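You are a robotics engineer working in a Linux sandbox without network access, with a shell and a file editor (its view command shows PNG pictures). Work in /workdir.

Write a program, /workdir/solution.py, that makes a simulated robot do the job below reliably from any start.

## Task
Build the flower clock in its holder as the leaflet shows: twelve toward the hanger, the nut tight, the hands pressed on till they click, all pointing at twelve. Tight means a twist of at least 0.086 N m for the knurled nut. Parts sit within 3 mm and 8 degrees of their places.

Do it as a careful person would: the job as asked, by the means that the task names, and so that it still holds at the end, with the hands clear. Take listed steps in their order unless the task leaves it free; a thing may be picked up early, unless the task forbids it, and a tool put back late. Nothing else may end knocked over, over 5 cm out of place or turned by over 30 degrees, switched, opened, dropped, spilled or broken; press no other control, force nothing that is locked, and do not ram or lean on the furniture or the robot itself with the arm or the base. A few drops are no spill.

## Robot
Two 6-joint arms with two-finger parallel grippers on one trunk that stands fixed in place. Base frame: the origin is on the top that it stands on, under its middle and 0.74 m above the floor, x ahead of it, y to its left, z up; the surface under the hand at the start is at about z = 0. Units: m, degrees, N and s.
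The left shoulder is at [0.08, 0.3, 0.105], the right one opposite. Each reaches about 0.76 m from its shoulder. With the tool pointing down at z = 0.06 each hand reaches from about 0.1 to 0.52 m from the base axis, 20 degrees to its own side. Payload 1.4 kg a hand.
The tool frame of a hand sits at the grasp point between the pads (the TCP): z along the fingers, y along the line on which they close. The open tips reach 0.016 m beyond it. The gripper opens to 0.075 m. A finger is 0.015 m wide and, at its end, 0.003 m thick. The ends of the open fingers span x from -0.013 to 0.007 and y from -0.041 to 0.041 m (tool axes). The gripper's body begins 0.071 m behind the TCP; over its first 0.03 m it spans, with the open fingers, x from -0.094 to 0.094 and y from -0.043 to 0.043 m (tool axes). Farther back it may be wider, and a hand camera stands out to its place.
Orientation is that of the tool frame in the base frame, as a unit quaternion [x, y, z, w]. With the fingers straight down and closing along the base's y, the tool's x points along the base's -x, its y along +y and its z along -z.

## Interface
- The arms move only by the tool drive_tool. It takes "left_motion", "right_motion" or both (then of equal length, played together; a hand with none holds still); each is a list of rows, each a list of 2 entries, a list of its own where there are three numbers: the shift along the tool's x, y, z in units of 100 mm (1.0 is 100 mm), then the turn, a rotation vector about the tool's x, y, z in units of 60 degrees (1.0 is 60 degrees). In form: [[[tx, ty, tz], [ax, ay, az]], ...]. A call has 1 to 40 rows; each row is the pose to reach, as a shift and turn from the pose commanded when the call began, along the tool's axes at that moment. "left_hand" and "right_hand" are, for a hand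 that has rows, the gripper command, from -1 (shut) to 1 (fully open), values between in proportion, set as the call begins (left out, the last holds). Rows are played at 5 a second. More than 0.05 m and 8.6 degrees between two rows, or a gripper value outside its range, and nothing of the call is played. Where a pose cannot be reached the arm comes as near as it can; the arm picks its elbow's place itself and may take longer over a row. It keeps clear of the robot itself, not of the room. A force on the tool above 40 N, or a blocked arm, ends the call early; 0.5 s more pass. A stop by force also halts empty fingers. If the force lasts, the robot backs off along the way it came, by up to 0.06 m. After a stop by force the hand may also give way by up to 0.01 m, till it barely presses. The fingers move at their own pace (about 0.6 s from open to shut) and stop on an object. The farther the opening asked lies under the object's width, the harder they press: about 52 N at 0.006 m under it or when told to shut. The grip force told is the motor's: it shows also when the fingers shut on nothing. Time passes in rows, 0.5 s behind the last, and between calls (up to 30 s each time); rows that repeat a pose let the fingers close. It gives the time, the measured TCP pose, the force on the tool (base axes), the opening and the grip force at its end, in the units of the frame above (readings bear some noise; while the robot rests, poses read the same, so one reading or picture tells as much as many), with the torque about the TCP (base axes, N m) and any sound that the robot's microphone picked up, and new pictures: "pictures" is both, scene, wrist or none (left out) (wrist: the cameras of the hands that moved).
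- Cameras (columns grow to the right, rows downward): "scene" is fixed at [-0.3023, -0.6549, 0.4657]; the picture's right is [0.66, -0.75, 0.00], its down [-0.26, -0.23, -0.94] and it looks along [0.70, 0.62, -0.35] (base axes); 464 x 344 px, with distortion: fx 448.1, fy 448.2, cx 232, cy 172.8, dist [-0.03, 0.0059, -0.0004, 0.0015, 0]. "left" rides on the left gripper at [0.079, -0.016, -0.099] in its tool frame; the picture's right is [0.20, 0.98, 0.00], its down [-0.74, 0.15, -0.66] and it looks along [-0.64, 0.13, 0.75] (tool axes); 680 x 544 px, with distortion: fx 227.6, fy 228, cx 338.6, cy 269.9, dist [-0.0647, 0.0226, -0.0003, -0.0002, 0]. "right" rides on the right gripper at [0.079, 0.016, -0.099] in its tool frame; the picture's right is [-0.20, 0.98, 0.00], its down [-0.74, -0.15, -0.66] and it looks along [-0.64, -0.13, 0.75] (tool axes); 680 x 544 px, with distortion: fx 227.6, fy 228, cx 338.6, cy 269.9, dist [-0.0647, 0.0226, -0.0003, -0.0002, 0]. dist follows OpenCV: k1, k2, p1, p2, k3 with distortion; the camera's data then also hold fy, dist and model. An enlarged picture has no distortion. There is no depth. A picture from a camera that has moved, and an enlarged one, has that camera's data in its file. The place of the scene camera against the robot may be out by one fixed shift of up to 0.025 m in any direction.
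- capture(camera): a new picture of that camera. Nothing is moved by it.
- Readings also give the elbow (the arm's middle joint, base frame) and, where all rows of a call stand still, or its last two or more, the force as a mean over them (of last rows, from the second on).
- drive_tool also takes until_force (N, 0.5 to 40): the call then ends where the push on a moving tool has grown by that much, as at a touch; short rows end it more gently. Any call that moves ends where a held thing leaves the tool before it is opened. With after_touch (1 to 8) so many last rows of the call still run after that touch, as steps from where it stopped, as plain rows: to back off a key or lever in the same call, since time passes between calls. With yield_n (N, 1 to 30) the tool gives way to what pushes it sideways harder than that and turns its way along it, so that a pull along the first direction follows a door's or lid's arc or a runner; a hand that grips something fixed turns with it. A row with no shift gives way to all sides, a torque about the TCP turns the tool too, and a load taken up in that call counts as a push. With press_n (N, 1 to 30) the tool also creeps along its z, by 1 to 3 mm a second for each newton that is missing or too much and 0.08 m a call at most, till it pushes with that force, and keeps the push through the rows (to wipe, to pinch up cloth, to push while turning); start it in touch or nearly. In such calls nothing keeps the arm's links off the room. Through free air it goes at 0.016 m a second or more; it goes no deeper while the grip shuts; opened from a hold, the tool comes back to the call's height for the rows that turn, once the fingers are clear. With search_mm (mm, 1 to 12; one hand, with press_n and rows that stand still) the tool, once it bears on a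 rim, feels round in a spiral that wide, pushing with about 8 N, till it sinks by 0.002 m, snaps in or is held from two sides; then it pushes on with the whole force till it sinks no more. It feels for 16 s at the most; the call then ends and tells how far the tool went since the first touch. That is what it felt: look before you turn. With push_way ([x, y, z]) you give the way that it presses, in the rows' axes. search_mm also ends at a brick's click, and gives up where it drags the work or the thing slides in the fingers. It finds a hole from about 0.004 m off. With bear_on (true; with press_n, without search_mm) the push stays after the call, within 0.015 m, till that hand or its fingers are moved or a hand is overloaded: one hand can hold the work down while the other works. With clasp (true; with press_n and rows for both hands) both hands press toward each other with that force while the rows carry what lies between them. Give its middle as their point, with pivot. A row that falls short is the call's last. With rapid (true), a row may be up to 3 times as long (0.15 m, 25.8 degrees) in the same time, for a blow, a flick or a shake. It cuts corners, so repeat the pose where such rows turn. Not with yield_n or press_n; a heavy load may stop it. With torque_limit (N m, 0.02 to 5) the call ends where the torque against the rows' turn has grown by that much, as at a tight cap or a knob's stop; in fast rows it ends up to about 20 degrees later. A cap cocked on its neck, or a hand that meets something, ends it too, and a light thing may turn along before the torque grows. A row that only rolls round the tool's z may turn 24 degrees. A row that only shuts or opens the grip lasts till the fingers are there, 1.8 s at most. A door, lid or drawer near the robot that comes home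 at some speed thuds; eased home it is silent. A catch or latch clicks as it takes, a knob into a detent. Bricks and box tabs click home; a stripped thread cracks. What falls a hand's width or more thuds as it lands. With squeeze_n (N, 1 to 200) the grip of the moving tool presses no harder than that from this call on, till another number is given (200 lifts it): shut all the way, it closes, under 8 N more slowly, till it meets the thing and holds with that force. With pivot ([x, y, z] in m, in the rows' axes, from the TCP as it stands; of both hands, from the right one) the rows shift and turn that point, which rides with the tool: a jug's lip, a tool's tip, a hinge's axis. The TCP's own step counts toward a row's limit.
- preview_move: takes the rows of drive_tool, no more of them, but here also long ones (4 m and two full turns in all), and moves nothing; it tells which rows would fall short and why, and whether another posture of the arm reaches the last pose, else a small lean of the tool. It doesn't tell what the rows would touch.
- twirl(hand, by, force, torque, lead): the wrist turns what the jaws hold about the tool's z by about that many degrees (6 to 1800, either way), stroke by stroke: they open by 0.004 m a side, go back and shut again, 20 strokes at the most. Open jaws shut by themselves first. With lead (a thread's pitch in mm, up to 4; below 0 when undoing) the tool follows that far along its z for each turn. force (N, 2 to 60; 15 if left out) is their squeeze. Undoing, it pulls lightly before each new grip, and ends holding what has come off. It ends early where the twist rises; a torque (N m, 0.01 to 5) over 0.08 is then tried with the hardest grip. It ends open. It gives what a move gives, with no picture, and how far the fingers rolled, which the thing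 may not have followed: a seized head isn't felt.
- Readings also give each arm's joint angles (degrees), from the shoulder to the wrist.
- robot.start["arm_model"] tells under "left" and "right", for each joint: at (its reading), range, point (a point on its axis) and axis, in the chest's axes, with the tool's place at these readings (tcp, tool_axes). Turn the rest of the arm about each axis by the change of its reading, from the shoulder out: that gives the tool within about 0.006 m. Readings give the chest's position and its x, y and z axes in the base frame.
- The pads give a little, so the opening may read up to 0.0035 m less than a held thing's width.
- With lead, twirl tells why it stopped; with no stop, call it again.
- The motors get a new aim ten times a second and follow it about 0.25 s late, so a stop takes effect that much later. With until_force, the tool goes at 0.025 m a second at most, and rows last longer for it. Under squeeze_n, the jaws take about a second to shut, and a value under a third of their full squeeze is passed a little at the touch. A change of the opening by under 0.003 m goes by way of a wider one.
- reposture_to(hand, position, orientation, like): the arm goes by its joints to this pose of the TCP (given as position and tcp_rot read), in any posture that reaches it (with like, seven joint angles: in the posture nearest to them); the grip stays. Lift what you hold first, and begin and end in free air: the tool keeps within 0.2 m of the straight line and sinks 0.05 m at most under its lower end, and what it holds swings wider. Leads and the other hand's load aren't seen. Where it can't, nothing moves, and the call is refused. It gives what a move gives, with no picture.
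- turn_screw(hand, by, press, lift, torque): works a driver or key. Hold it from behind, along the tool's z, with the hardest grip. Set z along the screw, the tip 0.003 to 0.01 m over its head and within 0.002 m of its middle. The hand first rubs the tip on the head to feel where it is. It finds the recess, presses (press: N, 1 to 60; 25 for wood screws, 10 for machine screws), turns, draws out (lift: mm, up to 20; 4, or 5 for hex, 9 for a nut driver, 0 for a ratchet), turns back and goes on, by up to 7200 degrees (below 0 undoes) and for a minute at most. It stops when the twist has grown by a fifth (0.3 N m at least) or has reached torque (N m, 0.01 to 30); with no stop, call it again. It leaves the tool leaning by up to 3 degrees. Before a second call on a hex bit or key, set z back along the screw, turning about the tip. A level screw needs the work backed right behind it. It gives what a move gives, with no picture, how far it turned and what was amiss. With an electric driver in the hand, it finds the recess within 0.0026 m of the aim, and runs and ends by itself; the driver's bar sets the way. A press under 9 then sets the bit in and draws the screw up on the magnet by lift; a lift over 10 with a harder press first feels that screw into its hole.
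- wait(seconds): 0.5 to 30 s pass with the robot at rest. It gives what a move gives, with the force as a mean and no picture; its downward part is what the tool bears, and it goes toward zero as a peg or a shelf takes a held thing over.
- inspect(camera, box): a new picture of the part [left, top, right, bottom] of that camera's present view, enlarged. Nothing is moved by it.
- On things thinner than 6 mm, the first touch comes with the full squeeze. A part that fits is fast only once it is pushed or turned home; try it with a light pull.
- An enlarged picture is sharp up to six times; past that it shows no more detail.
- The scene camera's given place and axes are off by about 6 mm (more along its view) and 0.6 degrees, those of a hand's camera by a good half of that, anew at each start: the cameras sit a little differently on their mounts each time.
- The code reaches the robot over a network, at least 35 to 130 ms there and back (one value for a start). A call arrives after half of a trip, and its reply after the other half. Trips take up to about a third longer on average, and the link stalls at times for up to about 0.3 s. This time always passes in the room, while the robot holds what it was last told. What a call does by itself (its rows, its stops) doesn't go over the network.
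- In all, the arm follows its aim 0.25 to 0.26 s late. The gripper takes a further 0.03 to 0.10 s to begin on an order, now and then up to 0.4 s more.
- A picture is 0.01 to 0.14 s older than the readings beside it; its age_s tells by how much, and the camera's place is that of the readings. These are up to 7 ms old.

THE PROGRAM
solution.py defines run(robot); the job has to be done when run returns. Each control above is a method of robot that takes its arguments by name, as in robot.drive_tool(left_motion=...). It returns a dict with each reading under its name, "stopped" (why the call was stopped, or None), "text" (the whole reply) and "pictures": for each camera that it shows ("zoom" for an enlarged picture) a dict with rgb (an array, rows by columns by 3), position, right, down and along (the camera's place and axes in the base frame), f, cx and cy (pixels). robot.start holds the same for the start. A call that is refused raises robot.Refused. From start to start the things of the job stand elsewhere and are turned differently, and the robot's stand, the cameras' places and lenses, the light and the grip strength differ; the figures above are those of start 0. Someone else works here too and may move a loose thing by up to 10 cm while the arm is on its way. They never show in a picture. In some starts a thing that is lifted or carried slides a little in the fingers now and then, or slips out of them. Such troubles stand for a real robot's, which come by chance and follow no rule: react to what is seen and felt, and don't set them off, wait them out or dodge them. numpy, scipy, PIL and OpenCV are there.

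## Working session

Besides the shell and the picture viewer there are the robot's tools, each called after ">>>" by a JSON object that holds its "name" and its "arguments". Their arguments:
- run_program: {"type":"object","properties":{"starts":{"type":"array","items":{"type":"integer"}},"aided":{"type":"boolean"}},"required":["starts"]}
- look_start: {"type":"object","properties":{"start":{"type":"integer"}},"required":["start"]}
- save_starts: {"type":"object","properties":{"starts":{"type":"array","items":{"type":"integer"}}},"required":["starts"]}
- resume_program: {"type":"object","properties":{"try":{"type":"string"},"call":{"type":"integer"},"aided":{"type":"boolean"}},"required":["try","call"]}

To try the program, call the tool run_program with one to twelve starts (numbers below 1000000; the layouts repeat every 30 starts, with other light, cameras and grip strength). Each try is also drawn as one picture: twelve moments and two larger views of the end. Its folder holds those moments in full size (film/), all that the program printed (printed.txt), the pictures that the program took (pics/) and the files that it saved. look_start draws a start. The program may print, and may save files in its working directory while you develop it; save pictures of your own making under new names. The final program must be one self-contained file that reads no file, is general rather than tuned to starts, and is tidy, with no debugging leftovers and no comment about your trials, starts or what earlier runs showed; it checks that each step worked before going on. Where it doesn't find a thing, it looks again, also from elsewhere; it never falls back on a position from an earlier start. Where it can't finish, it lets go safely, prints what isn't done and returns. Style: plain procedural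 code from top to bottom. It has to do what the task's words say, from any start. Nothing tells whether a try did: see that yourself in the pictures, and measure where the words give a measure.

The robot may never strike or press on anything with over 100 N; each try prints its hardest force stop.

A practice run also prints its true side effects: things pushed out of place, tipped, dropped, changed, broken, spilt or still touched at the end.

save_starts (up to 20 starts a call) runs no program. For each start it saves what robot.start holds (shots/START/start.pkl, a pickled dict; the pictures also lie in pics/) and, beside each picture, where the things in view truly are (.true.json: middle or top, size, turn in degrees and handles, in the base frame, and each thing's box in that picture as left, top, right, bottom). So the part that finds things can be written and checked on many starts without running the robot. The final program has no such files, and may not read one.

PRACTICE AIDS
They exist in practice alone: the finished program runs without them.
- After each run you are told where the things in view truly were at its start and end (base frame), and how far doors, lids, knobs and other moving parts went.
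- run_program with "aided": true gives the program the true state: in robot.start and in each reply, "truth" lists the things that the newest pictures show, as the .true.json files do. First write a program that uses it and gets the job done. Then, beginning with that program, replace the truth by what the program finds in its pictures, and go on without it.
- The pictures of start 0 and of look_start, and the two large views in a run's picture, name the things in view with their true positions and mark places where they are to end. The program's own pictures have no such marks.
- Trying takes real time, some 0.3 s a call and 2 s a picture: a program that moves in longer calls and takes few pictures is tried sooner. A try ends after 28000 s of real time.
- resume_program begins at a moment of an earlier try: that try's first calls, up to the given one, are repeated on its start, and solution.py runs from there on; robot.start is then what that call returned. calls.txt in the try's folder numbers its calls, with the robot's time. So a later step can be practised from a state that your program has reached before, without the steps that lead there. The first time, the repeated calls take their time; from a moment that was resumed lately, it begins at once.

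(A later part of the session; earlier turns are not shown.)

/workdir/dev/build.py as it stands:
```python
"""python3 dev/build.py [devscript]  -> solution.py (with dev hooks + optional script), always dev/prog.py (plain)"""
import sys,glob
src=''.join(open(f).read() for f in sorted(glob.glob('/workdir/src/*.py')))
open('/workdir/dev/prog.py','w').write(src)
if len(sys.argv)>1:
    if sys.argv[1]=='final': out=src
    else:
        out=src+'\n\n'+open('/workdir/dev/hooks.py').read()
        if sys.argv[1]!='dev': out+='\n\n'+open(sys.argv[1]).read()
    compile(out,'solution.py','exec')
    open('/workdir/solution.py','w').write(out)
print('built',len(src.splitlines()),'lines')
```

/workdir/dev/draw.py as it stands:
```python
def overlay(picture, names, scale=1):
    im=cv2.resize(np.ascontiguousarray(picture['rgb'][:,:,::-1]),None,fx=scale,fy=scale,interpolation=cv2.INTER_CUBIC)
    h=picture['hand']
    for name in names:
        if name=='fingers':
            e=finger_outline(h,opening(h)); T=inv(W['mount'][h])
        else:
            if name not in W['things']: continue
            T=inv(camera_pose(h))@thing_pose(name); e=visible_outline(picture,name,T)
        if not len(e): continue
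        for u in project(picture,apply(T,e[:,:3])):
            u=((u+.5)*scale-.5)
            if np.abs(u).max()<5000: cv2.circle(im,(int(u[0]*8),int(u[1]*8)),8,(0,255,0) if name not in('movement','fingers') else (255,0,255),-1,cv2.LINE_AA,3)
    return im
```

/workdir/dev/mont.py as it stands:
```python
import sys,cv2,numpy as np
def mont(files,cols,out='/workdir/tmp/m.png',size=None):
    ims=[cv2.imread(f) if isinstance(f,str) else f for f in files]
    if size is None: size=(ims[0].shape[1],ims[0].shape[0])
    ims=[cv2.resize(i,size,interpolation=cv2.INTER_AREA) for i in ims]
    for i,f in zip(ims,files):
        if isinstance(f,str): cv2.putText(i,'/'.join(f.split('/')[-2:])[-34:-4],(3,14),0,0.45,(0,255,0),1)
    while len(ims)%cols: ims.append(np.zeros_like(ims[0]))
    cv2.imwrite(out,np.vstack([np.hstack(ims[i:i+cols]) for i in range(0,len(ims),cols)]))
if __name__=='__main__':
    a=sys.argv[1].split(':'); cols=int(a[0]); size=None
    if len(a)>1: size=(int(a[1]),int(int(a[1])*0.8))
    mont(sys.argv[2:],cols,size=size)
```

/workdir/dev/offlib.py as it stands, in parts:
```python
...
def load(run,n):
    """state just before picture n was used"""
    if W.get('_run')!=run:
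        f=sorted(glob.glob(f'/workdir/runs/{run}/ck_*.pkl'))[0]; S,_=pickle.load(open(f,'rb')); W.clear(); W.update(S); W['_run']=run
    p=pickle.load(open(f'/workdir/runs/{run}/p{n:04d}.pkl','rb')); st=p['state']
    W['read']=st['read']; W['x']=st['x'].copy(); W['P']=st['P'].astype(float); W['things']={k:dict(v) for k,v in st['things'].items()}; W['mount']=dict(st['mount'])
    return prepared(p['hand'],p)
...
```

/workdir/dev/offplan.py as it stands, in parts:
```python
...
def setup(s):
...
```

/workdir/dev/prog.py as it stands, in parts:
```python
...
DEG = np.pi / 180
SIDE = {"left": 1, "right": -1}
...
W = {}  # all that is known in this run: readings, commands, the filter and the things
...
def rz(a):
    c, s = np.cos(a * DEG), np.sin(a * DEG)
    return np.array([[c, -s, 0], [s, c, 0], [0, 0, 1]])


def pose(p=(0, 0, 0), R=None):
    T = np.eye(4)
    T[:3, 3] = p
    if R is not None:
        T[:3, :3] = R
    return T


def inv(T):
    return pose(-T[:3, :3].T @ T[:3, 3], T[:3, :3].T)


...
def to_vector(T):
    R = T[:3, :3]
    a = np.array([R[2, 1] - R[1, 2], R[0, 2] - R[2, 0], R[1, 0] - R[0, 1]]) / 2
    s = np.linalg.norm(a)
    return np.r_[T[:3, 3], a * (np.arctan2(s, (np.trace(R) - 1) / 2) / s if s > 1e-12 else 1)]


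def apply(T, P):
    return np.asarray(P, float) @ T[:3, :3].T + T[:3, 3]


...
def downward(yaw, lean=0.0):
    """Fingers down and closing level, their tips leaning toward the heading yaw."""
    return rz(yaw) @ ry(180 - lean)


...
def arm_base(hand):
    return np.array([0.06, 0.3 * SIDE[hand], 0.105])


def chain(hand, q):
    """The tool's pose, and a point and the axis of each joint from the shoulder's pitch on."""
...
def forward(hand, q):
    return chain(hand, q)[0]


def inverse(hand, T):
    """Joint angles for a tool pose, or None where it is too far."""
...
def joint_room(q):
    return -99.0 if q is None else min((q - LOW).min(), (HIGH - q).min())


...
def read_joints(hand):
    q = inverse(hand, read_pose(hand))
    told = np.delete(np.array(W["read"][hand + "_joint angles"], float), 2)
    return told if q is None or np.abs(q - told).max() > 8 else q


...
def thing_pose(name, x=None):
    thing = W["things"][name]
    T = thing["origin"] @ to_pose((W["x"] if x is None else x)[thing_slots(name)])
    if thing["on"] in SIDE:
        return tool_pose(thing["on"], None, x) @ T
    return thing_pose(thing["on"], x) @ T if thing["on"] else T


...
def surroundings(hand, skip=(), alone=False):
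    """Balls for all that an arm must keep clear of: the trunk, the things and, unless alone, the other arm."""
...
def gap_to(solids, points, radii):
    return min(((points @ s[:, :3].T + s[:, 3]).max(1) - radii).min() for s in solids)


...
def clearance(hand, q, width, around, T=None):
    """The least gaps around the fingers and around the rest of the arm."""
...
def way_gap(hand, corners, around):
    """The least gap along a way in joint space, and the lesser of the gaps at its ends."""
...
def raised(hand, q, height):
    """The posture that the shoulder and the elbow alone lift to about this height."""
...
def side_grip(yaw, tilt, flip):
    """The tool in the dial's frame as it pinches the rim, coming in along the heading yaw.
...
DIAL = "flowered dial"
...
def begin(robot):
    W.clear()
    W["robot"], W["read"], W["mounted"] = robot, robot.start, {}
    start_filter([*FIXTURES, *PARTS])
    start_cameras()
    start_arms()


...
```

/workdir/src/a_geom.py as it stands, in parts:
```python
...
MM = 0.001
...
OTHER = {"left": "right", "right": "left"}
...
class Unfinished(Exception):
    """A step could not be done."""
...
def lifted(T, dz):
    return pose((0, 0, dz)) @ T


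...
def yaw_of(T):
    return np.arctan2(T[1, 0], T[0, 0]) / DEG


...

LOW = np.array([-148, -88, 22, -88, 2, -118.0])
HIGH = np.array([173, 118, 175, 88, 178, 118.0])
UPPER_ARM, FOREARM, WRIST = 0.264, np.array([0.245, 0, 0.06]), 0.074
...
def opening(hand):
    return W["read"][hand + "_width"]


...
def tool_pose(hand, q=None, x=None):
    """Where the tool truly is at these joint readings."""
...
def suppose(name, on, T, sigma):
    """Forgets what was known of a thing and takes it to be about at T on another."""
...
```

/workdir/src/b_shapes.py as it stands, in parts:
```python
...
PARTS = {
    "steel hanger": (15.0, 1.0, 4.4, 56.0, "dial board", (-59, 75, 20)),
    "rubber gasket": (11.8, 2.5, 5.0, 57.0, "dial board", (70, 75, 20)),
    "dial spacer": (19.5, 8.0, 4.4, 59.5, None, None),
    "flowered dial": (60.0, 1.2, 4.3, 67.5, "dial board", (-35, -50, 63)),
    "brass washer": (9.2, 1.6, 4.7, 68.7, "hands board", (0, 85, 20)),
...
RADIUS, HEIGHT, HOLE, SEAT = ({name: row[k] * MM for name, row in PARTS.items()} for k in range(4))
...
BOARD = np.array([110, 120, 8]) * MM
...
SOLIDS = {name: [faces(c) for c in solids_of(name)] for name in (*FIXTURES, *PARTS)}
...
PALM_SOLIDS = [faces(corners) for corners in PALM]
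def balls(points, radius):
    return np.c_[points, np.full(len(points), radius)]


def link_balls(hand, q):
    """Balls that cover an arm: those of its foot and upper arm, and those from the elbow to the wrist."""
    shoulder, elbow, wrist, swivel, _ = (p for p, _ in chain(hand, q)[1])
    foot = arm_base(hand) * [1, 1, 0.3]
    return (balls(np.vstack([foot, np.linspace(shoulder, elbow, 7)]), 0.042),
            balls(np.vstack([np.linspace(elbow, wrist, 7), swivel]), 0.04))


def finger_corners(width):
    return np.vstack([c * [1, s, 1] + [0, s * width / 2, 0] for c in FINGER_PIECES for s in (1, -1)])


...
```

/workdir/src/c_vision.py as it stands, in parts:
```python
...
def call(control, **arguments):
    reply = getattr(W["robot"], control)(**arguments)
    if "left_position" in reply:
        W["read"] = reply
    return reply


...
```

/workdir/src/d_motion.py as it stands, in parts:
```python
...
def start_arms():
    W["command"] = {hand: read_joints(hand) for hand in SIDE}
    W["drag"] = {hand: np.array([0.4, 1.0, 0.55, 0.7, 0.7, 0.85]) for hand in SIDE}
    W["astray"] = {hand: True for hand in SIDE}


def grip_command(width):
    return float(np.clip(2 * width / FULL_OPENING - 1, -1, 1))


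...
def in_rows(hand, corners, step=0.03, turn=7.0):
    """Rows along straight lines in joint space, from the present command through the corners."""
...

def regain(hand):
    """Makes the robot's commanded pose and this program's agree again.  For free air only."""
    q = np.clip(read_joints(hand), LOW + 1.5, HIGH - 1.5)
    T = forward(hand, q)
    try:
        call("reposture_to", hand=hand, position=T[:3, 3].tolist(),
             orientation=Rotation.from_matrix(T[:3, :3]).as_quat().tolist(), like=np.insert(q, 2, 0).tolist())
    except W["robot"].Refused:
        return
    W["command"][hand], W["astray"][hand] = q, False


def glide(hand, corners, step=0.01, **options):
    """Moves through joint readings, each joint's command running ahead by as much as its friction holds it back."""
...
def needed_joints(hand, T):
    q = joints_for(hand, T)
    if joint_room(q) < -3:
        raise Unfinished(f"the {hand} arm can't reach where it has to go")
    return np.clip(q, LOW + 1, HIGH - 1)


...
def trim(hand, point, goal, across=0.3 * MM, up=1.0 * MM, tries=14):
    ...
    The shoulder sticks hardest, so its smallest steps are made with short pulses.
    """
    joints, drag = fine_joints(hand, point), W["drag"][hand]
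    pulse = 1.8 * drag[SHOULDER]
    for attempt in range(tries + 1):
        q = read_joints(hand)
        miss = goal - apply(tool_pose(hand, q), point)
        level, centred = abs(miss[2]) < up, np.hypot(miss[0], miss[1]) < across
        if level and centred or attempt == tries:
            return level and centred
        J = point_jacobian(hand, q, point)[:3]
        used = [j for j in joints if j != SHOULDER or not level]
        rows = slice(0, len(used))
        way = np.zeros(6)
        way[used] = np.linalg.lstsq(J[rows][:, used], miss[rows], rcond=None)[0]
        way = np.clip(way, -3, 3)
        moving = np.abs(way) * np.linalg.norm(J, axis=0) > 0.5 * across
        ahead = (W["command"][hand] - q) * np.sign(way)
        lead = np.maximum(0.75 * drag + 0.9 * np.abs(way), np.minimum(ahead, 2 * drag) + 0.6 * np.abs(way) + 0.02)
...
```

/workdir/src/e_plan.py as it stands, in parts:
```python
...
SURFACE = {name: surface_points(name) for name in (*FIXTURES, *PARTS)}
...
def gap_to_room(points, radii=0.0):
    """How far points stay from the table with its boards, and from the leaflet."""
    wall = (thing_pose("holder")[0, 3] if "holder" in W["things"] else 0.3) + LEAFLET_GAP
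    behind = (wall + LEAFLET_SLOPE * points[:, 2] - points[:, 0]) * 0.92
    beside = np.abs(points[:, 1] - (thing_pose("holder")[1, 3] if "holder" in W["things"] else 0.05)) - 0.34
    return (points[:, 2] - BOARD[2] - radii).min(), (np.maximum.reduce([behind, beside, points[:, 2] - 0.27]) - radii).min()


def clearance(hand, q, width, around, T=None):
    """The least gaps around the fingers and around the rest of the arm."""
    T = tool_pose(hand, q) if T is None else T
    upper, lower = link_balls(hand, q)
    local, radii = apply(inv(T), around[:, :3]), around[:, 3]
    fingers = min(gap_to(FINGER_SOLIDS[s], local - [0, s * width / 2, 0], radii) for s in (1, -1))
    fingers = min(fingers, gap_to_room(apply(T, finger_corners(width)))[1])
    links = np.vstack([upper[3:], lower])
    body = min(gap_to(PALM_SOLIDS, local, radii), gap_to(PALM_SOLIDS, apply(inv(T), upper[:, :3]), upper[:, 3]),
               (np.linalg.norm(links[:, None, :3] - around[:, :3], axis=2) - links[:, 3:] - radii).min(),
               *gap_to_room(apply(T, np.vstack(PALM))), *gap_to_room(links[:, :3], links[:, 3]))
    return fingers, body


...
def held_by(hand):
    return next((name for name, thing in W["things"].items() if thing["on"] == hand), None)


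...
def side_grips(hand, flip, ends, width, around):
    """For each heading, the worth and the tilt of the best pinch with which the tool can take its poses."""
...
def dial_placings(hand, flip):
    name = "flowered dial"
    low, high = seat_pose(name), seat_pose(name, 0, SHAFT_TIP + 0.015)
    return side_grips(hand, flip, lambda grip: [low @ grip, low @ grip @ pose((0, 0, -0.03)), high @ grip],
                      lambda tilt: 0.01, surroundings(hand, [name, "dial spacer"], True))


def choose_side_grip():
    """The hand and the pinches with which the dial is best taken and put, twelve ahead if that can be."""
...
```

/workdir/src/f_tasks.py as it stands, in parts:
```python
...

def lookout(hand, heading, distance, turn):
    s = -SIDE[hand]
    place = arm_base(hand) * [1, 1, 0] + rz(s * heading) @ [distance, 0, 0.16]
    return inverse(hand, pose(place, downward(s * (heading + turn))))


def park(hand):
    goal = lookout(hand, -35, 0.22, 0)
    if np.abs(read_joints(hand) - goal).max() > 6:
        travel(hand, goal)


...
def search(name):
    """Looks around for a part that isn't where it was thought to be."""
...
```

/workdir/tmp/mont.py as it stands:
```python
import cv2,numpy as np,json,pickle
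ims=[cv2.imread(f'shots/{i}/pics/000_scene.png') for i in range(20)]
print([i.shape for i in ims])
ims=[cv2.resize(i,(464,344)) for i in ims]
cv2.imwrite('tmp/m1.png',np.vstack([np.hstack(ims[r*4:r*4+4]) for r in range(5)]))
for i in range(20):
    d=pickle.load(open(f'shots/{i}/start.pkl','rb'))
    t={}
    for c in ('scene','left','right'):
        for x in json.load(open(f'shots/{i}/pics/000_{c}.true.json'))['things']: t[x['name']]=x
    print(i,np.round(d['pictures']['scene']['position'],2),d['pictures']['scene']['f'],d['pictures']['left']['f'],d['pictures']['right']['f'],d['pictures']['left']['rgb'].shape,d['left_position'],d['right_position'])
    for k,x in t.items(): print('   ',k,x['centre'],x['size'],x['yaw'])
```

View /workdir/tmp/m.png

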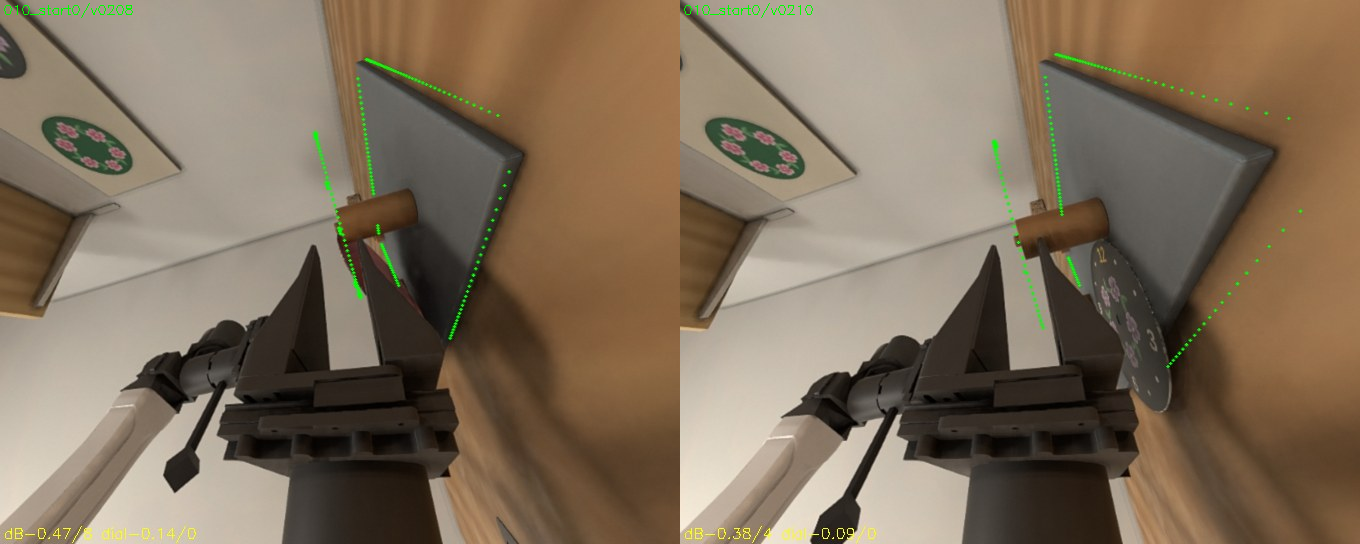

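```bash
cd /workdir; cat > tmp/t.py <<'E'
exec(open('/workdir/dev/offlib.py').read())
S,_=pickle.load(open('/workdir/runs/010_start0/ck_spac.pkl','rb')); W.update(S); hand='right'
grip=side_grip(6,2,-1)
goal=needed_joints(hand,thing_pose(DIAL)@grip@pose((0,0,-0.04)))
start, around = read_joints(hand), surroundings(hand)
print(way_gap(hand,[start,goal],around))
for height in (0.07, 0.11, 0.15, 0.2, 0.26):
    a, b = raised(hand, start, height), raised(hand, goal, height)
    print(height,b,way_gap(hand,[start,a,b,goal],around))
print(clearance(hand,goal,0.025,around),clearance(hand,goal,0.025,surroundings(hand,alone=True)))
E
python3 tmp/t.py
cat > dev/s1.py <<'E'
def run(robot):
    begin(robot); rng=np.random.default_rng(0); out=[]
    for h in SIDE: regain(h)
    hand='right'; back=inv(forward(hand,W['command'][hand]))
    def ask(q):
        v=to_vector(back@forward(hand,q))
        try: r=robot.preview_move(right_motion=[[(v[:3]*10).tolist(),(v[3:]/DEG/60).tolist()]])
        except robot.Refused as e: return 'REF '+str(e)
        return r['text']
    post=np.array([[0,0,z] for z in np.arange(0,.5,.01)])
    while len(out)<450:
        k=len(out)%3
        if k==0: q=np.array([rng.uniform(60,105),rng.uniform(20,75),rng.uniform(40,120),rng.uniform(-60,70),rng.uniform(30,165),rng.uniform(-100,100)])
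        elif k==1:
            q=inverse(hand,pose(arm_base(hand)*[1,1,0]+rz(rng.uniform(-40,50))@[rng.uniform(.13,.23),0,rng.uniform(.015,.08)],downward(rng.uniform(-50,50),rng.uniform(-15,20))))
        else: q=np.array([rng.uniform(40,85),rng.uniform(20,75),rng.uniform(40,110),rng.uniform(-40,80),rng.uniform(50,140),rng.uniform(-100,100)])
        if joint_room(q)<4 or forward(hand,q)[2,3]<0.01: continue
        f,b=clearance(hand,q,0.075,surroundings(hand,alone=k<2)) if k!=1 else (1,gap_to(PALM_SOLIDS,apply(inv(forward(hand,q)),link_balls(hand,q)[0][:,:3]),0.042))
        if not -0.02<min(f,b)<0.05: continue
        out.append((k,q,ask(q)))
    pickle.dump((out,{k:v for k,v in W.items() if k!='robot'}),open('prev.pkl','wb'))
E
python3 dev/build.py dev/s1.py
```

```text
(np.float64(-0.008103151403028273), np.float64(-0.008103151403028273))
0.07 [ 90.78  57.15  85.84 -49.79 159.97 -81.06] (np.float64(-0.008103151403028273), np.float64(-0.008103151403028273))
0.11 [ 90.78  53.15  85.84 -49.79 159.97 -81.06] (np.float64(-0.010890327441770785), np.float64(-0.008103151403028273))
0.15 [ 90.78  48.15  85.84 -49.79 159.97 -81.06] (np.float64(-0.011285617561388898), np.float64(-0.008103151403028273))
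0.2 [ 90.78  43.15  85.84 -49.79 159.97 -81.06] (np.float64(-0.012191899389031001), np.float64(-0.008103151403028273))
0.26 [ 90.78  36.15  85.84 -49.79 159.97 -81.06] (np.float64(-0.012331894345933257), np.float64(-0.008103151403028273))
(np.float64(0.010679965279600134), np.float64(-0.008103151403028273)) (np.float64(0.02045681846723336), np.float64(0.01636099410723761))
built 1579 lines
```

>>> {"name": "run_program", "arguments": {"starts": [0], "aided": true}}

```text
start 0: the program ran to its end; ended at 60 s after 452 calls; force stops 0; side effects: none; picture: runs/011_start0/film.png
truly, at the start (base frame, m): steel hanger middle [0.291, 0.374, 0.021], turned -76.0 degrees; rubber gasket middle [0.399, 0.4, 0.021], turned -76.0 degrees; dial spacer middle [0.381, -0.286, 0.012], turned -74.0 degrees; flowered dial middle [0.326, 0.254, 0.064], turned -76.0 degrees; brass washer middle [0.304, -0.25, 0.021], turned -82.0 degrees; knurled nut middle [0.244, -0.258, 0.024], turned -82.0 degrees; hour hand middle [0.28, -0.309, 0.023], turned -82.0 degrees; minute hand middle [0.295, -0.368, 0.023], turned -82.0 degrees; second hand middle [0.305, -0.427, 0.023], turned -82.0 degrees; dial board middle [0.348, 0.311, 0.034], turned -76.0 degrees; hands board middle [0.315, -0.335, 0.012], turned -82.0 degrees; clock movement middle [0.355, -0.01, 0.067], turned -90.0 degrees; clock leaflet middle [0.604, -0.068, 0.133], turned -87.0 degrees; clock holder middle [0.355, -0.01, 0.024], turned -90.0 degrees; cork block middle [0.615, 0.61, 0.018], turned -102.0 degrees; cd spindle middle [0.625, -0.63, 0.043], turned 90.0 degrees
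truly, at the end (base frame, m): steel hanger middle [0.291, 0.374, 0.021], turned -76.0 degrees; rubber gasket middle [0.399, 0.4, 0.021], turned -76.0 degrees; dial spacer middle [0.381, -0.286, 0.012], turned -74.0 degrees; flowered dial middle [0.326, 0.254, 0.064], turned -76.0 degrees; brass washer middle [0.304, -0.25, 0.021], turned -82.0 degrees; knurled nut middle [0.244, -0.258, 0.024], turned -82.0 degrees; hour hand middle [0.28, -0.309, 0.023], turned -82.0 degrees; minute hand middle [0.295, -0.368, 0.023], turned -82.0 degrees; second hand middle [0.305, -0.427, 0.023], turned -82.0 degrees; dial board middle [0.348, 0.311, 0.034], turned -76.0 degrees; hands board middle [0.315, -0.335, 0.012], turned -82.0 degrees; clock movement middle [0.355, -0.01, 0.067], turned -90.0 degrees; clock leaflet middle [0.604, -0.068, 0.133], turned -87.0 degrees; clock holder middle [0.355, -0.01, 0.024], turned -90.0 degrees; cork block middle [0.615, 0.61, 0.018], turned -102.0 degrees; cd spindle middle [0.625, -0.63, 0.043], turned 90.0 degrees
```

```bash
cd /workdir; cat > tmp/t.py <<'E'
exec(open('/workdir/dev/offlib.py').read())
import re,collections
out,S=pickle.load(open('/workdir/runs/011_start0/prev.pkl','rb')); W.update(S); hand='right'
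c=collections.Counter(re.sub(r'[-\d.]+','#',t)[:170] for k,q,t in out)
for t,n in c.most_common(12): print(n,t)
for k in range(3):
    rows=[]
    for kk,q,t in out:
        if kk!=k: continue
        bad='meet' in t or 'other' in t
        T=forward(hand,q); up,lo=link_balls(hand,q); L=np.vstack([up,lo])
        if k==0:
            B=surroundings(hand,alone=True); d=min(clearance(hand,q,0.075,B)); 
            rows.append((round(np.hypot(L[:,0],L[:,1]).min()*1000),bad,round(d*1000),round(L[np.hypot(L[:,0],L[:,1]).argmin(),2]*1000)))
        elif k==1: rows.append((round(gap_to(PALM_SOLIDS,apply(inv(T),up[:,:3]),0.042)*1000),bad))
        else: rows.append((round(min(clearance(hand,q,0.075,surroundings(hand)[10:]))*1000),bad))
    rows.sort(); print(k,'bad',[r[0] if k else (r[0],r[3]) for r in rows if r[1]],'\n  ok',[r[0] if k else (r[0],r[3]) for r in rows if not r[1]][:25])
E
python3 tmp/t.py
```

```text
337 every row is in reach
36 right hand would fall short: row # (row #: the arm would meet the other arm; short by # m and # degrees; no clear posture reaches the last pose from here)
22 right hand would fall short: row # (row #: the arm would meet the other arm; short by # m and # degrees; no clear posture reaches the last pose from here; it does with th
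16 right hand would fall short: row # (row #: the arm would meet the robot's body; short by # m and # degrees; no clear posture reaches the last pose from here; it does with
12 right hand would fall short: row # (row #: the arm would meet the robot's body; short by # m and # degrees; another posture of the arm reaches the last pose)
8 right hand would fall short: row # (row #: joint # at its end (# is at the shoulder); short by # m and # degrees; another posture of the arm reaches the last pose)
7 right hand would fall short: row # (row #: the arm would meet the other arm; short by # m and # degrees; another posture of the arm reaches the last pose)
6 right hand would fall short: row # (row #: the arm would meet the robot's body; short by # m and # degrees; no clear posture reaches the last pose from here)
4 right hand would fall short: row # (row #: joint # at its end (# is at the shoulder); short by # m and # degrees; no clear posture reaches the last pose from here)
1 right hand would fall short: row # (row #: joint #, # at its end (# is at the shoulder); short by # m and # degrees; another posture of the arm reaches the last pose)
1 right hand would fall short: row # (row #: joint # at its end (# is at the shoulder); short by # m and # degrees; no clear posture reaches the last pose from here; it doe
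0 bad [(2, 263), (8, 282), (9, 254), (10, 351), (11, 284), (11, 391), (12, 284), (12, 415), (14, 259), (15, 261), (15, 346), (15, 343), (16, 377), (16, 284), (17, 281), (17, 234), (18, 229), (20, 289), (21, 293), (21, 217), (22, 300), (22, 236), (22, 265), (23, 413), (24, 281), (25, 236), (27, 249), (28, 289), (28, 357), (28, 367), (30, 393), (32, 459), (34, 298), (35, 286), (41, 284), (42, 179), (42, 342), (45, 248), (46, 282), (47, 301), (48, 202), (50, 214), (53, 255), (56, 283), (59, 266), (60, 233), (61, 258), (62, 254), (62, 269), (66, 270), (69, 259), (72, 208), (72, 250), (74, 232), (75, 196), (79, 214), (82, 242), (82, 236), (88, 247), (89, 236), (93, 260), (96, 314), (107, 252), (122, 218), (123, 286), (166, 199), (175, 226)] 
  ok [(5, 378), (5, 281), (5, 338), (10, 397), (12, 376), (12, 396), (12, 453), (13, 343), (14, 390), (19, 256), (20, 290), (21, 358), (23, 213), (23, 399), (24, 199), (24, 390), (24, 403), (26, 294), (29, 334), (31, 294), (31, 397), (33, 295), (33, 314), (34, 296), (38, 237)]
1 bad [-18, -9, -9, -7, -2, -2, 0, 2, 3] 
  ok [-20, -19, -14, -12, -11, -11, -9, -9, -9, -9, -9, -8, -8, -8, -8, -6, -5, -5, -3, -3, -3, -2, -2, -2, -2]
2 bad [-19, -17, -16, -16, -15, -15, -14, -14, -13, -13, -13, -10, -10, -7, -7, -5, -5, -4, -4, -4, 0, 2, 3, 6, 6, 6, 6, 7, 11, 11, 16, 33] 
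  ok [-19, -19, -16, -15, -15, -14, -14, -14, -13, -13, -11, -11, -10, -9, -9, -9, -7, -7, -7, -6, -5, -5, -4, -4, -3]
```

```bash
cd /workdir; cat > tmp/t.py <<'E'
exec(open('/workdir/dev/offlib.py').read())
out,S=pickle.load(open('/workdir/runs/011_start0/prev.pkl','rb')); W.update(S); hand='right'
out.append((0,np.array([87,55,84,-38,153,-72.]),'body 010'))
def seg(p,a,b):
    t=np.clip((p-a)@(b-a)/((b-a)@(b-a)),0,1); return np.linalg.norm(p-a-t*(b-a))
rows=[]
for k,q,t in out:
    if 'other arm' in t.split(';')[0] or 'joint' in t.split(';')[0]: continue
    T,J=chain(hand,q); P=[p for p,_ in J]; cam=apply(T,[.079,.016,-.099])
    up,lo=link_balls(hand,q); L=np.vstack([up,lo])[:,:3]
    post=min(seg(p,np.zeros(3),np.array([-.15,0,.5])) for p in L); ch=np.linalg.norm(L-[0,0,.06],axis=1).min()
    rows.append((k,'body' in t,q.round(),round(seg(cam,P[1],P[2])*1000),round(seg(cam,P[0],P[1])*1000),round(seg(cam,P[0]*[1,1,0],P[0])*1000),round(post*1000),round(ch*1000),round(cam[2]*1000),t[-60:] if 'body' in t else ''))
print('k bad q cam-fore cam-upper cam-base post chest camz')
for r in rows:
    if r[1]: print(*r)
for i in (3,4,5,6,7): print(i,sorted(r[i] for r in rows if not r[1])[:14])
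E
python3 tmp/t.py
```

```text
k bad q cam-fore cam-upper cam-base post chest camz
0 True [103.  24.  80.  37.  54. -22.] 190 309 364 87 258 155 0 degrees; another posture of the arm reaches the last pose)
2 True [75. 47. 70. 65. 58. 42.] 149 240 376 207 246 153 ool turned by [11.0, 9.0, -6.0] degrees about the base axes)
0 True [ 98.  28.  96.  47. 163.  69.] 213 353 365 94 147 41 0 degrees; another posture of the arm reaches the last pose)
1 True [-14. -30. 137.  55.  87.  -9.] 177 60 61 277 307 147 ol turned by [-9.0, 11.0, -3.0] degrees about the base axes)
1 True [ 27. -23. 143.  46.  91.   4.] 185 62 62 307 304 112 l turned by [-13.0, -6.0, -4.0] degrees about the base axes)
0 True [ 93.  34.  79.  42. 124.  66.] 209 384 450 131 215 86 ool turned by [8.0, 23.0, 17.0] degrees about the base axes)
0 True [98. 27. 51. 25. 59. 56.] 160 317 508 139 275 379 0 degrees; another posture of the arm reaches the last pose)
0 True [ 85.  25. 110. -20.  53.  29.] 164 348 373 153 185 87 0 degrees; another posture of the arm reaches the last pose)
1 True [ 38. -15. 139.  49.  89. -10.] 182 61 61 305 301 117 l turned by [-15.0, -1.0, -1.0] degrees about the base axes)
0 True [100.  37.  93. -13.  75.  29.] 180 393 454 74 172 58 0 degrees; another posture of the arm reaches the last pose)
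1 True [-10. -26. 137.  57.  90.  -1.] 174 58 61 291 307 147 ol turned by [-15.0, 2.0, -3.0] degrees about the base axes)
0 True [78. 44. 66. 48. 52.  3.] 168 259 368 199 251 117 0 degrees; no clear posture reaches the last pose from here)
1 True [-21.  -9. 140.  53.  91. -10.] 179 53 53 307 307 119 ool turned by [-8.0, 12.0, 1.0] degrees about the base axes)
2 True [ 72.  48.  84. -24.  67.  43.] 171 386 502 216 230 58 ol turned by [-10.0, 2.0, 11.0] degrees about the base axes)
0 True [101.  55.  46.  63.  77. -63.] 194 294 455 77 201 95 ol turned by [14.0, -3.0, -5.0] degrees about the base axes)
0 True [ 98.  27.  94.  12. 116. -48.] 171 335 384 101 202 126 ol turned by [-2.0, 10.0, 11.0] degrees about the base axes)
0 True [ 98.  41.  97. -46. 104. -92.] 175 379 511 77 142 149 0 degrees; no clear posture reaches the last pose from here)
0 True [ 86.  32. 102.  30.  32.  95.] 125 303 416 148 148 198 0 degrees; another posture of the arm reaches the last pose)
0 True [101.  50.  63.  19.  45. -23.] 189 358 479 77 201 51 0 degrees; another posture of the arm reaches the last pose)
0 True [81. 53. 64.  5. 34. 12.] 161 328 465 173 213 61 0 degrees; no clear posture reaches the last pose from here)
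1 True [-10. -27. 143.  53.  84. -30.] 184 60 60 289 307 121 ool turned by [-5.0, 14.0, 0.0] degrees about the base axes)
0 True [ 88.  31.  98. -23. 148.  26.] 198 440 496 140 196 76 ool turned by [-7.0, 13.0, 3.0] degrees about the base axes)
1 True [ -1. -36. 149.  54.  79. -41.] 189 61 61 299 307 106 ol turned by [-10.0, 11.0, 0.0] degrees about the base axes)
0 True [ 98.  60.  42.   2.  61. -24.] 191 395 596 86 177 85 0 degrees; no clear posture reaches the last pose from here)
0 True [101.  30.  70. -24.  69.  27.] 176 400 552 100 270 275 0 degrees; another posture of the arm reaches the last pose)
0 True [88. 39. 93. -6. 45. 42.] 151 328 402 141 182 92 l turned by [0.0, -17.0, -25.0] degrees about the base axes)
0 True [ 99.  61.  47.  42. 138. -42.] 149 254 440 80 169 105 0 degrees; no clear posture reaches the last pose from here)
0 True [91. 46. 62. 50. 93. 55.] 190 326 454 135 230 114 0 degrees; no clear posture reaches the last pose from here)
0 True [ 96.  31. 103. -37.  32.   6.] 165 387 432 94 165 79 0 degrees; another posture of the arm reaches the last pose)
1 True [ -3. -32. 138.  60.  87. -10.] 171 49 55 296 307 152 ool turned by [-2.0, 15.0, 0.0] degrees about the base axes)
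0 True [103.  44.  61.  39.  92.  11.] 188 309 426 72 233 104 0 degrees; another posture of the arm reaches the last pose)
0 True [104.  31.  43.   4.  76.  41.] 178 373 580 109 269 402 0 degrees; another posture of the arm reaches the last pose)
1 True [ -6. -21. 135.  62.  89. -16.] 168 58 67 304 307 157 ol turned by [-12.0, 9.0, -1.0] degrees about the base axes)
0 True [100.  32.  51. -12.  51.  32.] 160 355 550 116 268 356 0 degrees; another posture of the arm reaches the last pose)
0 True [ 87.  55.  84. -38. 153. -72.] 123 303 431 133 147 58 body 010
3 [118, 121, 122, 125, 134, 134, 134, 135, 137, 139, 140, 141, 141, 142]
4 [57, 58, 61, 62, 62, 64, 64, 65, 65, 65, 66, 67, 68, 68]
5 [62, 63, 66, 68, 68, 69, 70, 70, 71, 72, 72, 72, 73, 73]
6 [82, 86, 97, 98, 99, 100, 101, 103, 109, 111, 113, 113, 116, 118]
7 [140, 151, 152, 169, 175, 179, 182, 193, 193, 193, 196, 200, 200, 203]
```

```bash
cd /workdir; cat > dev/ed.py <<'E'
def sub(p,a,b,n=1):
    p='/workdir/'+p; s=open(p).read(); assert a in s,(p,a); open(p,'w').write(s.replace(a,b) if n==0 else s.replace(a,b,n))
def cut(p,a,b,new):
    """replace from marker a up to (not including) marker b"""
    p='/workdir/'+p; s=open(p).read(); i=s.index(a); j=s.index(b,i+1) if b else len(s); open(p,'w').write(s[:i]+new+s[j:])
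def fn(p,name,new):
    """replace a whole top-level function"""
    import re
    p='/workdir/'+p; s=open(p).read(); i=s.index(f'def {name}(');
    assert i==0 or s[i-1]=='\n',name
    m=re.search(r'\n\n\n(?=\S)',s[i:]); j=i+m.start()+3 if m else len(s)
    new=new.strip('\n')
    open(p,'w').write(s[:i]+(new+('\n\n\n' if m else '\n') if new else '')+s[j:])
E
cat > tmp/e.py <<'E'
import sys; sys.path.insert(0,'/workdir/dev')
from ed import *
sub('src/a_geom.py','LOW = np.array([-148, -88, 22, -88, 2, -118.0])\nHIGH = np.array([173, 118, 175, 88, 178, 118.0])','LOW = np.array([-148, -88, 22, -88, 8, -118.0])\nHIGH = np.array([173, 118, 175, 88, 172, 118.0])')
p='src/e_plan.py'
fn(p,'surroundings','''
def posture(hand, heading, distance, turn, height=0.16):
    """Joint angles with the tool down; the heading and the hand's turn count toward the robot's middle."""
    s = -SIDE[hand]
    place = arm_base(hand) * [1, 1, 0] + rz(s * heading) @ [distance, 0, height]
    return inverse(hand, pose(place, downward(s * (heading + turn))))


def parked(hand):
    return posture(hand, -50, 0.2, 0, 0.2)


def surroundings(hand, skip=(), alone=False):
    """Balls for all that an arm must keep clear of; if alone, the other arm is taken to be parked."""
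    other = OTHER[hand]
    q = parked(other) if alone else read_joints(other)
    T = tool_pose(other, q)
    found = [balls([[-0.3 * z, 0, z] for z in np.arange(0.02, 0.5, 0.05)], 0.07),
             np.vstack(link_balls(other, q)) + [0, 0, 0, 0.02], balls(apply(T, finger_corners(opening(other))), 0.02),
             balls(apply(T, [[-0.05, 0, -0.09], [-0.044, 0, -0.15], [0.01, 0, -0.1], [0.06, 0, -0.105]]), 0.07)]
    for name, thing in W["things"].items():
        if name not in skip and thing["on"] != hand:
            found.append(balls(apply(thing_pose(name), SURFACE[name]), 0))
    return np.vstack(found)
''')
sub(p,'''    body = min(gap_to(PALM_SOLIDS, local, radii), gap_to(PALM_SOLIDS, apply(inv(T), upper[:, :3]), upper[:, 3]),
''','''    own = np.linalg.norm(upper[:, :3] - apply(T, W["mount"][hand][:3, 3]), axis=1).min() - 0.068
    body = min(gap_to(PALM_SOLIDS, local, radii), gap_to(PALM_SOLIDS[:2], apply(inv(T), upper[:, :3]), upper[:, 3]), own,
''')
fn(p,'way_gap','''
def way_lack(hand, corners, around):
    """By how much a way in joint space comes nearer to things than it should; near its ends it has to."""
    gaps, places, load = [], [], held_by(hand)
    inside = inv(tool_pose(hand)) @ thing_pose(load) if load else None
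    for a, b in zip(corners, corners[1:]):
        for q in np.linspace(a, b, int(np.abs(b - a).max() / 2) + 2):
            T = tool_pose(hand, q)
            gap = min(*clearance(hand, q, opening(hand), around, T), apply(T, finger_corners(opening(hand)))[:, 2].min() - BOARD[2])
            if load:
                gap = min(gap, gap_to(SOLIDS[load], apply(inv(T @ inside), around[:, :3]), around[:, 3]),
                          *gap_to_room(apply(T @ inside, SURFACE[load])))
            gaps.append(gap)
            places.append(T[:3, 3])
    gone = np.r_[0, np.cumsum(np.linalg.norm(np.diff(places, axis=0), axis=1))]
    wanted = np.minimum(np.minimum(gaps[0] + 0.1 * gone, gaps[-1] + 0.1 * (gone[-1] - gone)) - 3 * MM, 0.02)
    return max((wanted - gaps).max(), 0)
''')
fn(p,'travel','''
def ways_to(hand, start, goal):
    """Ways in joint space, the plainest first."""
    yield [start, goal]
    heights = (0.07, 0.11, 0.15, 0.2, 0.26)
    for height in heights:
        yield [start, raised(hand, start, height), raised(hand, goal, height), goal]
    for height in heights[2:]:
        a, b = raised(hand, start, height), raised(hand, goal, height)
        for share in (0.5, 0, 1):
            yield [start, a, np.r_[a[0] + share * (b[0] - a[0]), 0, 85, 50, (a[4:] + b[4:]) / 2], b, goal]
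        yield [start, a, np.r_[a[0], 0, 85, 50, a[4:]], np.r_[b[0], 0, 85, 50, b[4:]], b, goal]


def travel(hand, goal, width=None):
    """Goes to joint readings by the plainest way that keeps clear of everything."""
    for _ in range(2):
        regain(hand)
        start, around = read_joints(hand), surroundings(hand)
        options = []
        for way in ways_to(hand, start, goal):
            corners = [b for a, b in zip(way, way[1:]) if np.abs(b - a).max() > 0.3] or [goal]
            lack = way_lack(hand, way, around)
            if lack < 0.01 and allowed(hand, corners):
                options.append((lack, len(options), corners))
                if lack == 0:
                    break
        if not options:
            raise Unfinished(f"the {hand} arm has no clear way")
        if not glide(hand, min(options)[2], 0.03, width=width):
            return
    raise Unfinished(f"the {hand} arm was stopped on its way")
''')
p='src/d_motion.py'
fn(p,'play','''
def as_rows(hand, path):
    back = inv(forward(hand, W["command"][hand]))
    steps = [to_vector(back @ forward(hand, q)) for q in path]
    return {hand + "_motion": [[(v[:3] * 10).tolist(), (v[3:] / DEG / 60).tolist()] for v in steps]}


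def play(hand, path, width=None, **options):
    """Commands joint angles row by row; gives why the robot stopped early, or None."""
    if width is not None:
        options[hand + "_hand"] = grip_command(width)
    for first in range(0, len(path), 40):
        piece = path[first:first + 40]
        reply = call("drive_tool", **as_rows(hand, piece), **options)
        W["command"][hand] = np.array(piece[-1], float)
        if reply["stopped"] or "out of reach" in reply["text"]:
            regain(hand)
            return reply["stopped"] or "out of reach"
    return None


def allowed(hand, corners):
    """Whether the robot itself sees nothing against a way."""
    rows = in_rows(hand, corners, 0.04, 10)
    rows = [rows[i] for i in np.unique(np.linspace(0, len(rows) - 1, 40).round().astype(int))]
    try:
        return "fall short" not in call("preview_move", **as_rows(hand, rows))["text"]
    except W["robot"].Refused:
        return False
''')
fn(p,'regain','''
def regain(hand):
    """Sets the robot's command to where the arm is, so that both it and this program know it."""
    q = np.clip(read_joints(hand), LOW + 0.5, HIGH - 0.5)
    T = forward(hand, q)
    try:
        call("reposture_to", hand=hand, position=T[:3, 3].tolist(),
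             orientation=Rotation.from_matrix(T[:3, :3]).as_quat().tolist(), like=np.insert(q, 2, 0).tolist())
    except W["robot"].Refused:
        if np.abs(W["command"][hand] - q).max() < 3:
            return
    W["command"][hand] = q
''')
sub(p,'''    W["astray"] = {hand: True for hand in SIDE}\n''','')
sub(p,'''        if level and centred or attempt == tries:
            return level and centred
''','''        if level and centred or attempt == tries or np.linalg.norm(miss) > 0.025:
            return level and centred
''')
p='src/f_tasks.py'
fn(p,'lookout','')
fn(p,'park','''
def park(hand):
    if np.abs(read_joints(hand) - parked(hand)).max() > 6:
        travel(hand, parked(hand))
''')
sub(p,'lookout(hand','posture(hand',0)
E
python3 tmp/e.py; python3 dev/build.py
cat > tmp/t.py <<'E'
import sys; sys.path.insert(0,'/workdir/dev')
from offplan import *
for s in map(int,sys.argv[1:]):
    setup(s)
    for n in list(PARTS)[:3]: suppose(n,'movement',pose((0,0,SEAT[n])),np.zeros(6))
    T=thing_pose(DIAL); print(s,'dial',T[:2,3]*1000,round(yaw_of(T)),'holder',thing_pose('holder')[:2,3]*1000)
    for hand in SIDE:
        for flip in (1,-1):
            picks = side_grips(hand, flip, lambda grip: [T @ grip, T @ grip @ pose((0, 0, -0.04)), lifted(T @ grip, 0.02)],pinch_opening, surroundings(hand, ["flowered dial"], True))
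            puts=dial_placings(hand,flip)
            f=lambda d:' '.join(f'{k}:{v[1]}' for k,v in d.items() if v[0]>0.4)
            if f(picks) and f(puts): print('   ',hand[0],flip,f(picks),' => ',f(puts))
    print('   best',choose_side_grip())
E
(python3 tmp/t.py $(seq 0 9) > tmp/a.txt & python3 tmp/t.py $(seq 10 19) > tmp/b.txt; wait); cat tmp/a.txt tmp/b.txt | sed 's/np.float64//'
```

```text
built 1609 lines
0 dial [326.1 254. ] 14 holder [355. -10.]
    r 1 18:2 24:2 30:2 36:2 42:2 48:12 96:12  =>  12:9 54:12 60:9 66:6 72:4 78:4 84:6 90:12
    r -1 30:4 36:2 42:2 48:9 54:12 60:12 66:9 72:12 78:12  =>  0:12 30:9 36:12 72:12 78:9 84:6
   best (0.788, 'right', -1, (30, 4), (30, 9))
1 dial [265.1 293.3] -27 holder [355. -10.]
    r 1 84:2 90:2 96:2 102:2 108:2 114:12 126:12 132:12 138:12 144:9 150:6  =>  12:9 54:12 60:9 66:9 72:9 78:9 84:9 90:12
    r -1 84:12 90:6 102:2 108:2 114:2 120:2 126:9 132:12 138:12  =>  0:12 30:9 36:12 72:12 78:9 84:6
   best (0.796, 'right', 1, (84, 2), (84, 9))
2 dial [271.7 340.2] -30 holder [355.  40.]
    r 1 96:2 102:2 108:2 114:9 132:12 138:12 144:12 150:9  =>  12:12 18:12 24:9 30:9 36:12 42:12 48:9 54:9 60:9 66:6 72:6 78:6 84:6 90:2 96:12
    r -1 96:9 102:2 108:2 114:2 120:2 126:2 132:12 138:12  =>  0:12 6:12 12:12 36:9 42:9 48:9 54:9 60:12 66:9 72:9 78:9 84:6 90:6 96:4
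   best (0.8420000000000001, 'right', 1, (96, 2), (90, 2))
3 dial [294.  343.1] -37 holder [355.  90.]
    r 1 96:2 102:2 150:12  =>  6:2 12:4 18:4 24:12 30:9 36:9 42:9 48:9 54:9 60:9 66:6 72:4 78:4 84:2 90:2 96:2 102:9
    r -1 102:2 108:12 120:12 126:12  =>  0:12 6:12 12:12 18:12 24:2 42:6 48:9 54:9 60:9 66:9 72:9 78:6 84:6 90:4 96:4 102:4
   best (1.104, 'right', 1, (96, 2), (96, 2))
4 dial [348.4 177.1] 7 holder [355. -10.]
    l 1 -6:12  =>  -42:12 -36:9 -30:9 0:12
    l -1 -54:12  =>  -18:9
    r 1 6:6 12:2 18:2 24:4  =>  12:9 54:12 60:9 66:6 72:4 78:4 84:6 90:12
    r -1 6:4 12:6 18:9 24:9 30:2 36:12  =>  0:12 30:9 36:12 72:12 78:9 84:6
   best (0.796, 'right', 1, (12, 2), (12, 9))
5 dial [294.7 474.2] -30 holder [355. 190.]
    r 1 108:12  =>  12:0 18:0 24:2 30:2 36:4 42:9 48:9 54:9 60:9 66:9 72:6 78:6 84:6 90:6 96:6 102:6
    r -1 114:4 120:2 126:9  =>  12:0 18:0 24:0 30:0 36:0 42:2 48:2 54:4 60:4 66:4 72:6 78:6 84:6 90:9 96:9 102:9
   best (0.7100000000000001, 'right', -1, (120, 2), (48, 2))
6 dial [283.4 303.4] -12 holder [305.  40.]
    r 1 66:2 72:12 120:12  =>  66:9 72:9 78:6 84:4 90:4 96:9
    r -1 66:4 72:9 78:12 84:12 90:12 96:12 102:12  =>  42:9 84:9 90:6 96:6
   best (0.796, 'right', 1, (66, 2), (66, 9))
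7 dial [345.4 254.1] 24 holder [355. -10.]
    r 1 6:2 12:2 18:2 24:2 30:2 78:12 84:12  =>  12:9 54:12 60:9 66:6 72:6 78:6 84:6 90:12
    r -1 6:12 12:2 18:2 24:2 30:2 36:12 42:12 48:12 54:12 60:12 66:12  =>  0:12 30:9 36:12 72:12 78:9 84:6
   best (0.796, 'right', 1, (12, 2), (12, 9))
8 dial [262.4 226.4] -8 holder [305.  40.]
   best ((0.335360002128798), 'right', 1, (60, 4), (60, 12))
9 dial [286.3 463.1] 9 holder [355. 190.]
    r 1 72:12  =>  12:0 18:0 24:2 30:2 36:4 42:4 48:4 54:6 60:6 66:4 72:4 78:4 84:4 90:2 96:2 102:4
    r -1 78:0 84:2 90:12  =>  12:0 18:0 24:0 30:0 36:0 42:0 48:2 54:4 60:4 66:4 72:4 78:4 84:4 90:4 96:6 102:6
   best (1.016, 'right', -1, (84, 2), (84, 4))
10 dial [305.1 226.6] -1 holder [305.  40.]
    r 1 30:12  =>  66:9 72:9 78:6 84:6 90:6 96:9
   best (0.314, 'right', 1, (30, 12), (66, 9))
11 dial [306.2 296.8] 21 holder [355.  90.]
    r 1 24:2 30:2 36:0  =>  6:2 12:4 18:4 24:12 30:9 36:9 42:9 48:9 54:9 60:9 66:6 72:6 78:4 84:4 90:4 96:2 102:9
    r -1 30:2 36:12  =>  0:12 6:12 12:12 18:12 24:2 42:6 48:9 54:9 60:9 66:9 72:9 78:6 84:6 90:6 96:6 102:4
   best (0.796, 'right', 1, (30, 2), (30, 9))
12 dial [243.4 248.4] -8 holder [305. -10.]
    r 1 66:4 72:4 120:12 126:9  =>  12:6 66:12 72:9 78:6 84:4 90:12
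   best (0.788, 'right', 1, (72, 4), (72, 9))
13 dial [231.4 278.9] -21 holder [305.  40.]
    r 1 84:2 90:2 144:12  =>  66:9 72:9 78:9 84:9 90:9 96:9
    r -1 114:12  =>  42:9 84:9 90:9 96:6
   best ((0.7910667046255284), 'right', 1, (84, 2), (84, 9))
14 dial [295.6 363.4] -26 holder [355.  90.]
    r 1 90:2 96:12  =>  6:2 12:4 18:4 24:12 30:9 36:9 42:9 48:9 54:9 60:9 66:6 72:6 78:6 84:6 90:6 96:4 102:9
    r -1 96:9 102:9 108:9 114:9 120:9 126:12  =>  0:12 6:12 12:12 18:12 24:2 42:6 48:9 54:9 60:9 66:9 72:9 78:6 84:6 90:6 96:6
   best (0.928, 'right', 1, (90, 2), (90, 6))
15 dial [223.2 211.7] -23 holder [305. -60.]
    r 1 108:12 132:12 138:12 144:9  =>  66:12 72:6 78:12
   best (0.386, 'right', 1, (144, 9), (72, 6))
16 dial [303. 361.] 35 holder [305.  90.]
    r 1 66:12  =>  30:9 36:9 54:9 60:9 66:9 72:9 78:9 84:6 90:6 96:6 102:6
    r -1 36:9 42:9 48:12 54:12  =>  54:9 60:9 66:9 72:9 78:9 84:9 90:9 96:9
   best (0.636, 'right', 1, (66, 12), (66, 9))
17 dial [349.3 349.6] 8 holder [355.  90.]
    r 1 36:0 42:2 96:12  =>  6:2 12:4 18:4 24:12 30:9 36:9 42:9 48:9 54:9 60:9 66:6 72:4 78:4 84:2 90:2 96:2 102:9
    r -1 48:9 54:12 60:12 66:12 72:12 78:12  =>  0:12 6:12 12:12 18:12 24:2 42:6 48:9 54:9 60:9 66:9 72:9 78:6 84:6 90:4 96:4 102:4
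   best (0.796, 'right', 1, (42, 2), (42, 9))
18 dial [332.3 301.1] 9 holder [355.  90.]
    r 1 30:2 36:2  =>  6:2 12:4 18:4 24:12 30:9 36:9 42:9 48:9 54:9 60:9 66:6 72:6 78:6 84:6 90:6 96:4 102:9
    r -1 36:12 42:12  =>  0:12 6:12 12:12 18:12 24:2 42:6 48:9 54:9 60:9 66:9 72:9 78:6 84:6 90:6 96:6
   best (0.796, 'right', 1, (36, 2), (36, 9))
19 dial [232.6 261.4] -26 holder [305.  40.]
    r 1 90:4  =>  66:9 72:9 78:6 84:6 90:6 96:9
   best (0.92, 'right', 1, (90, 4), (90, 6))
```

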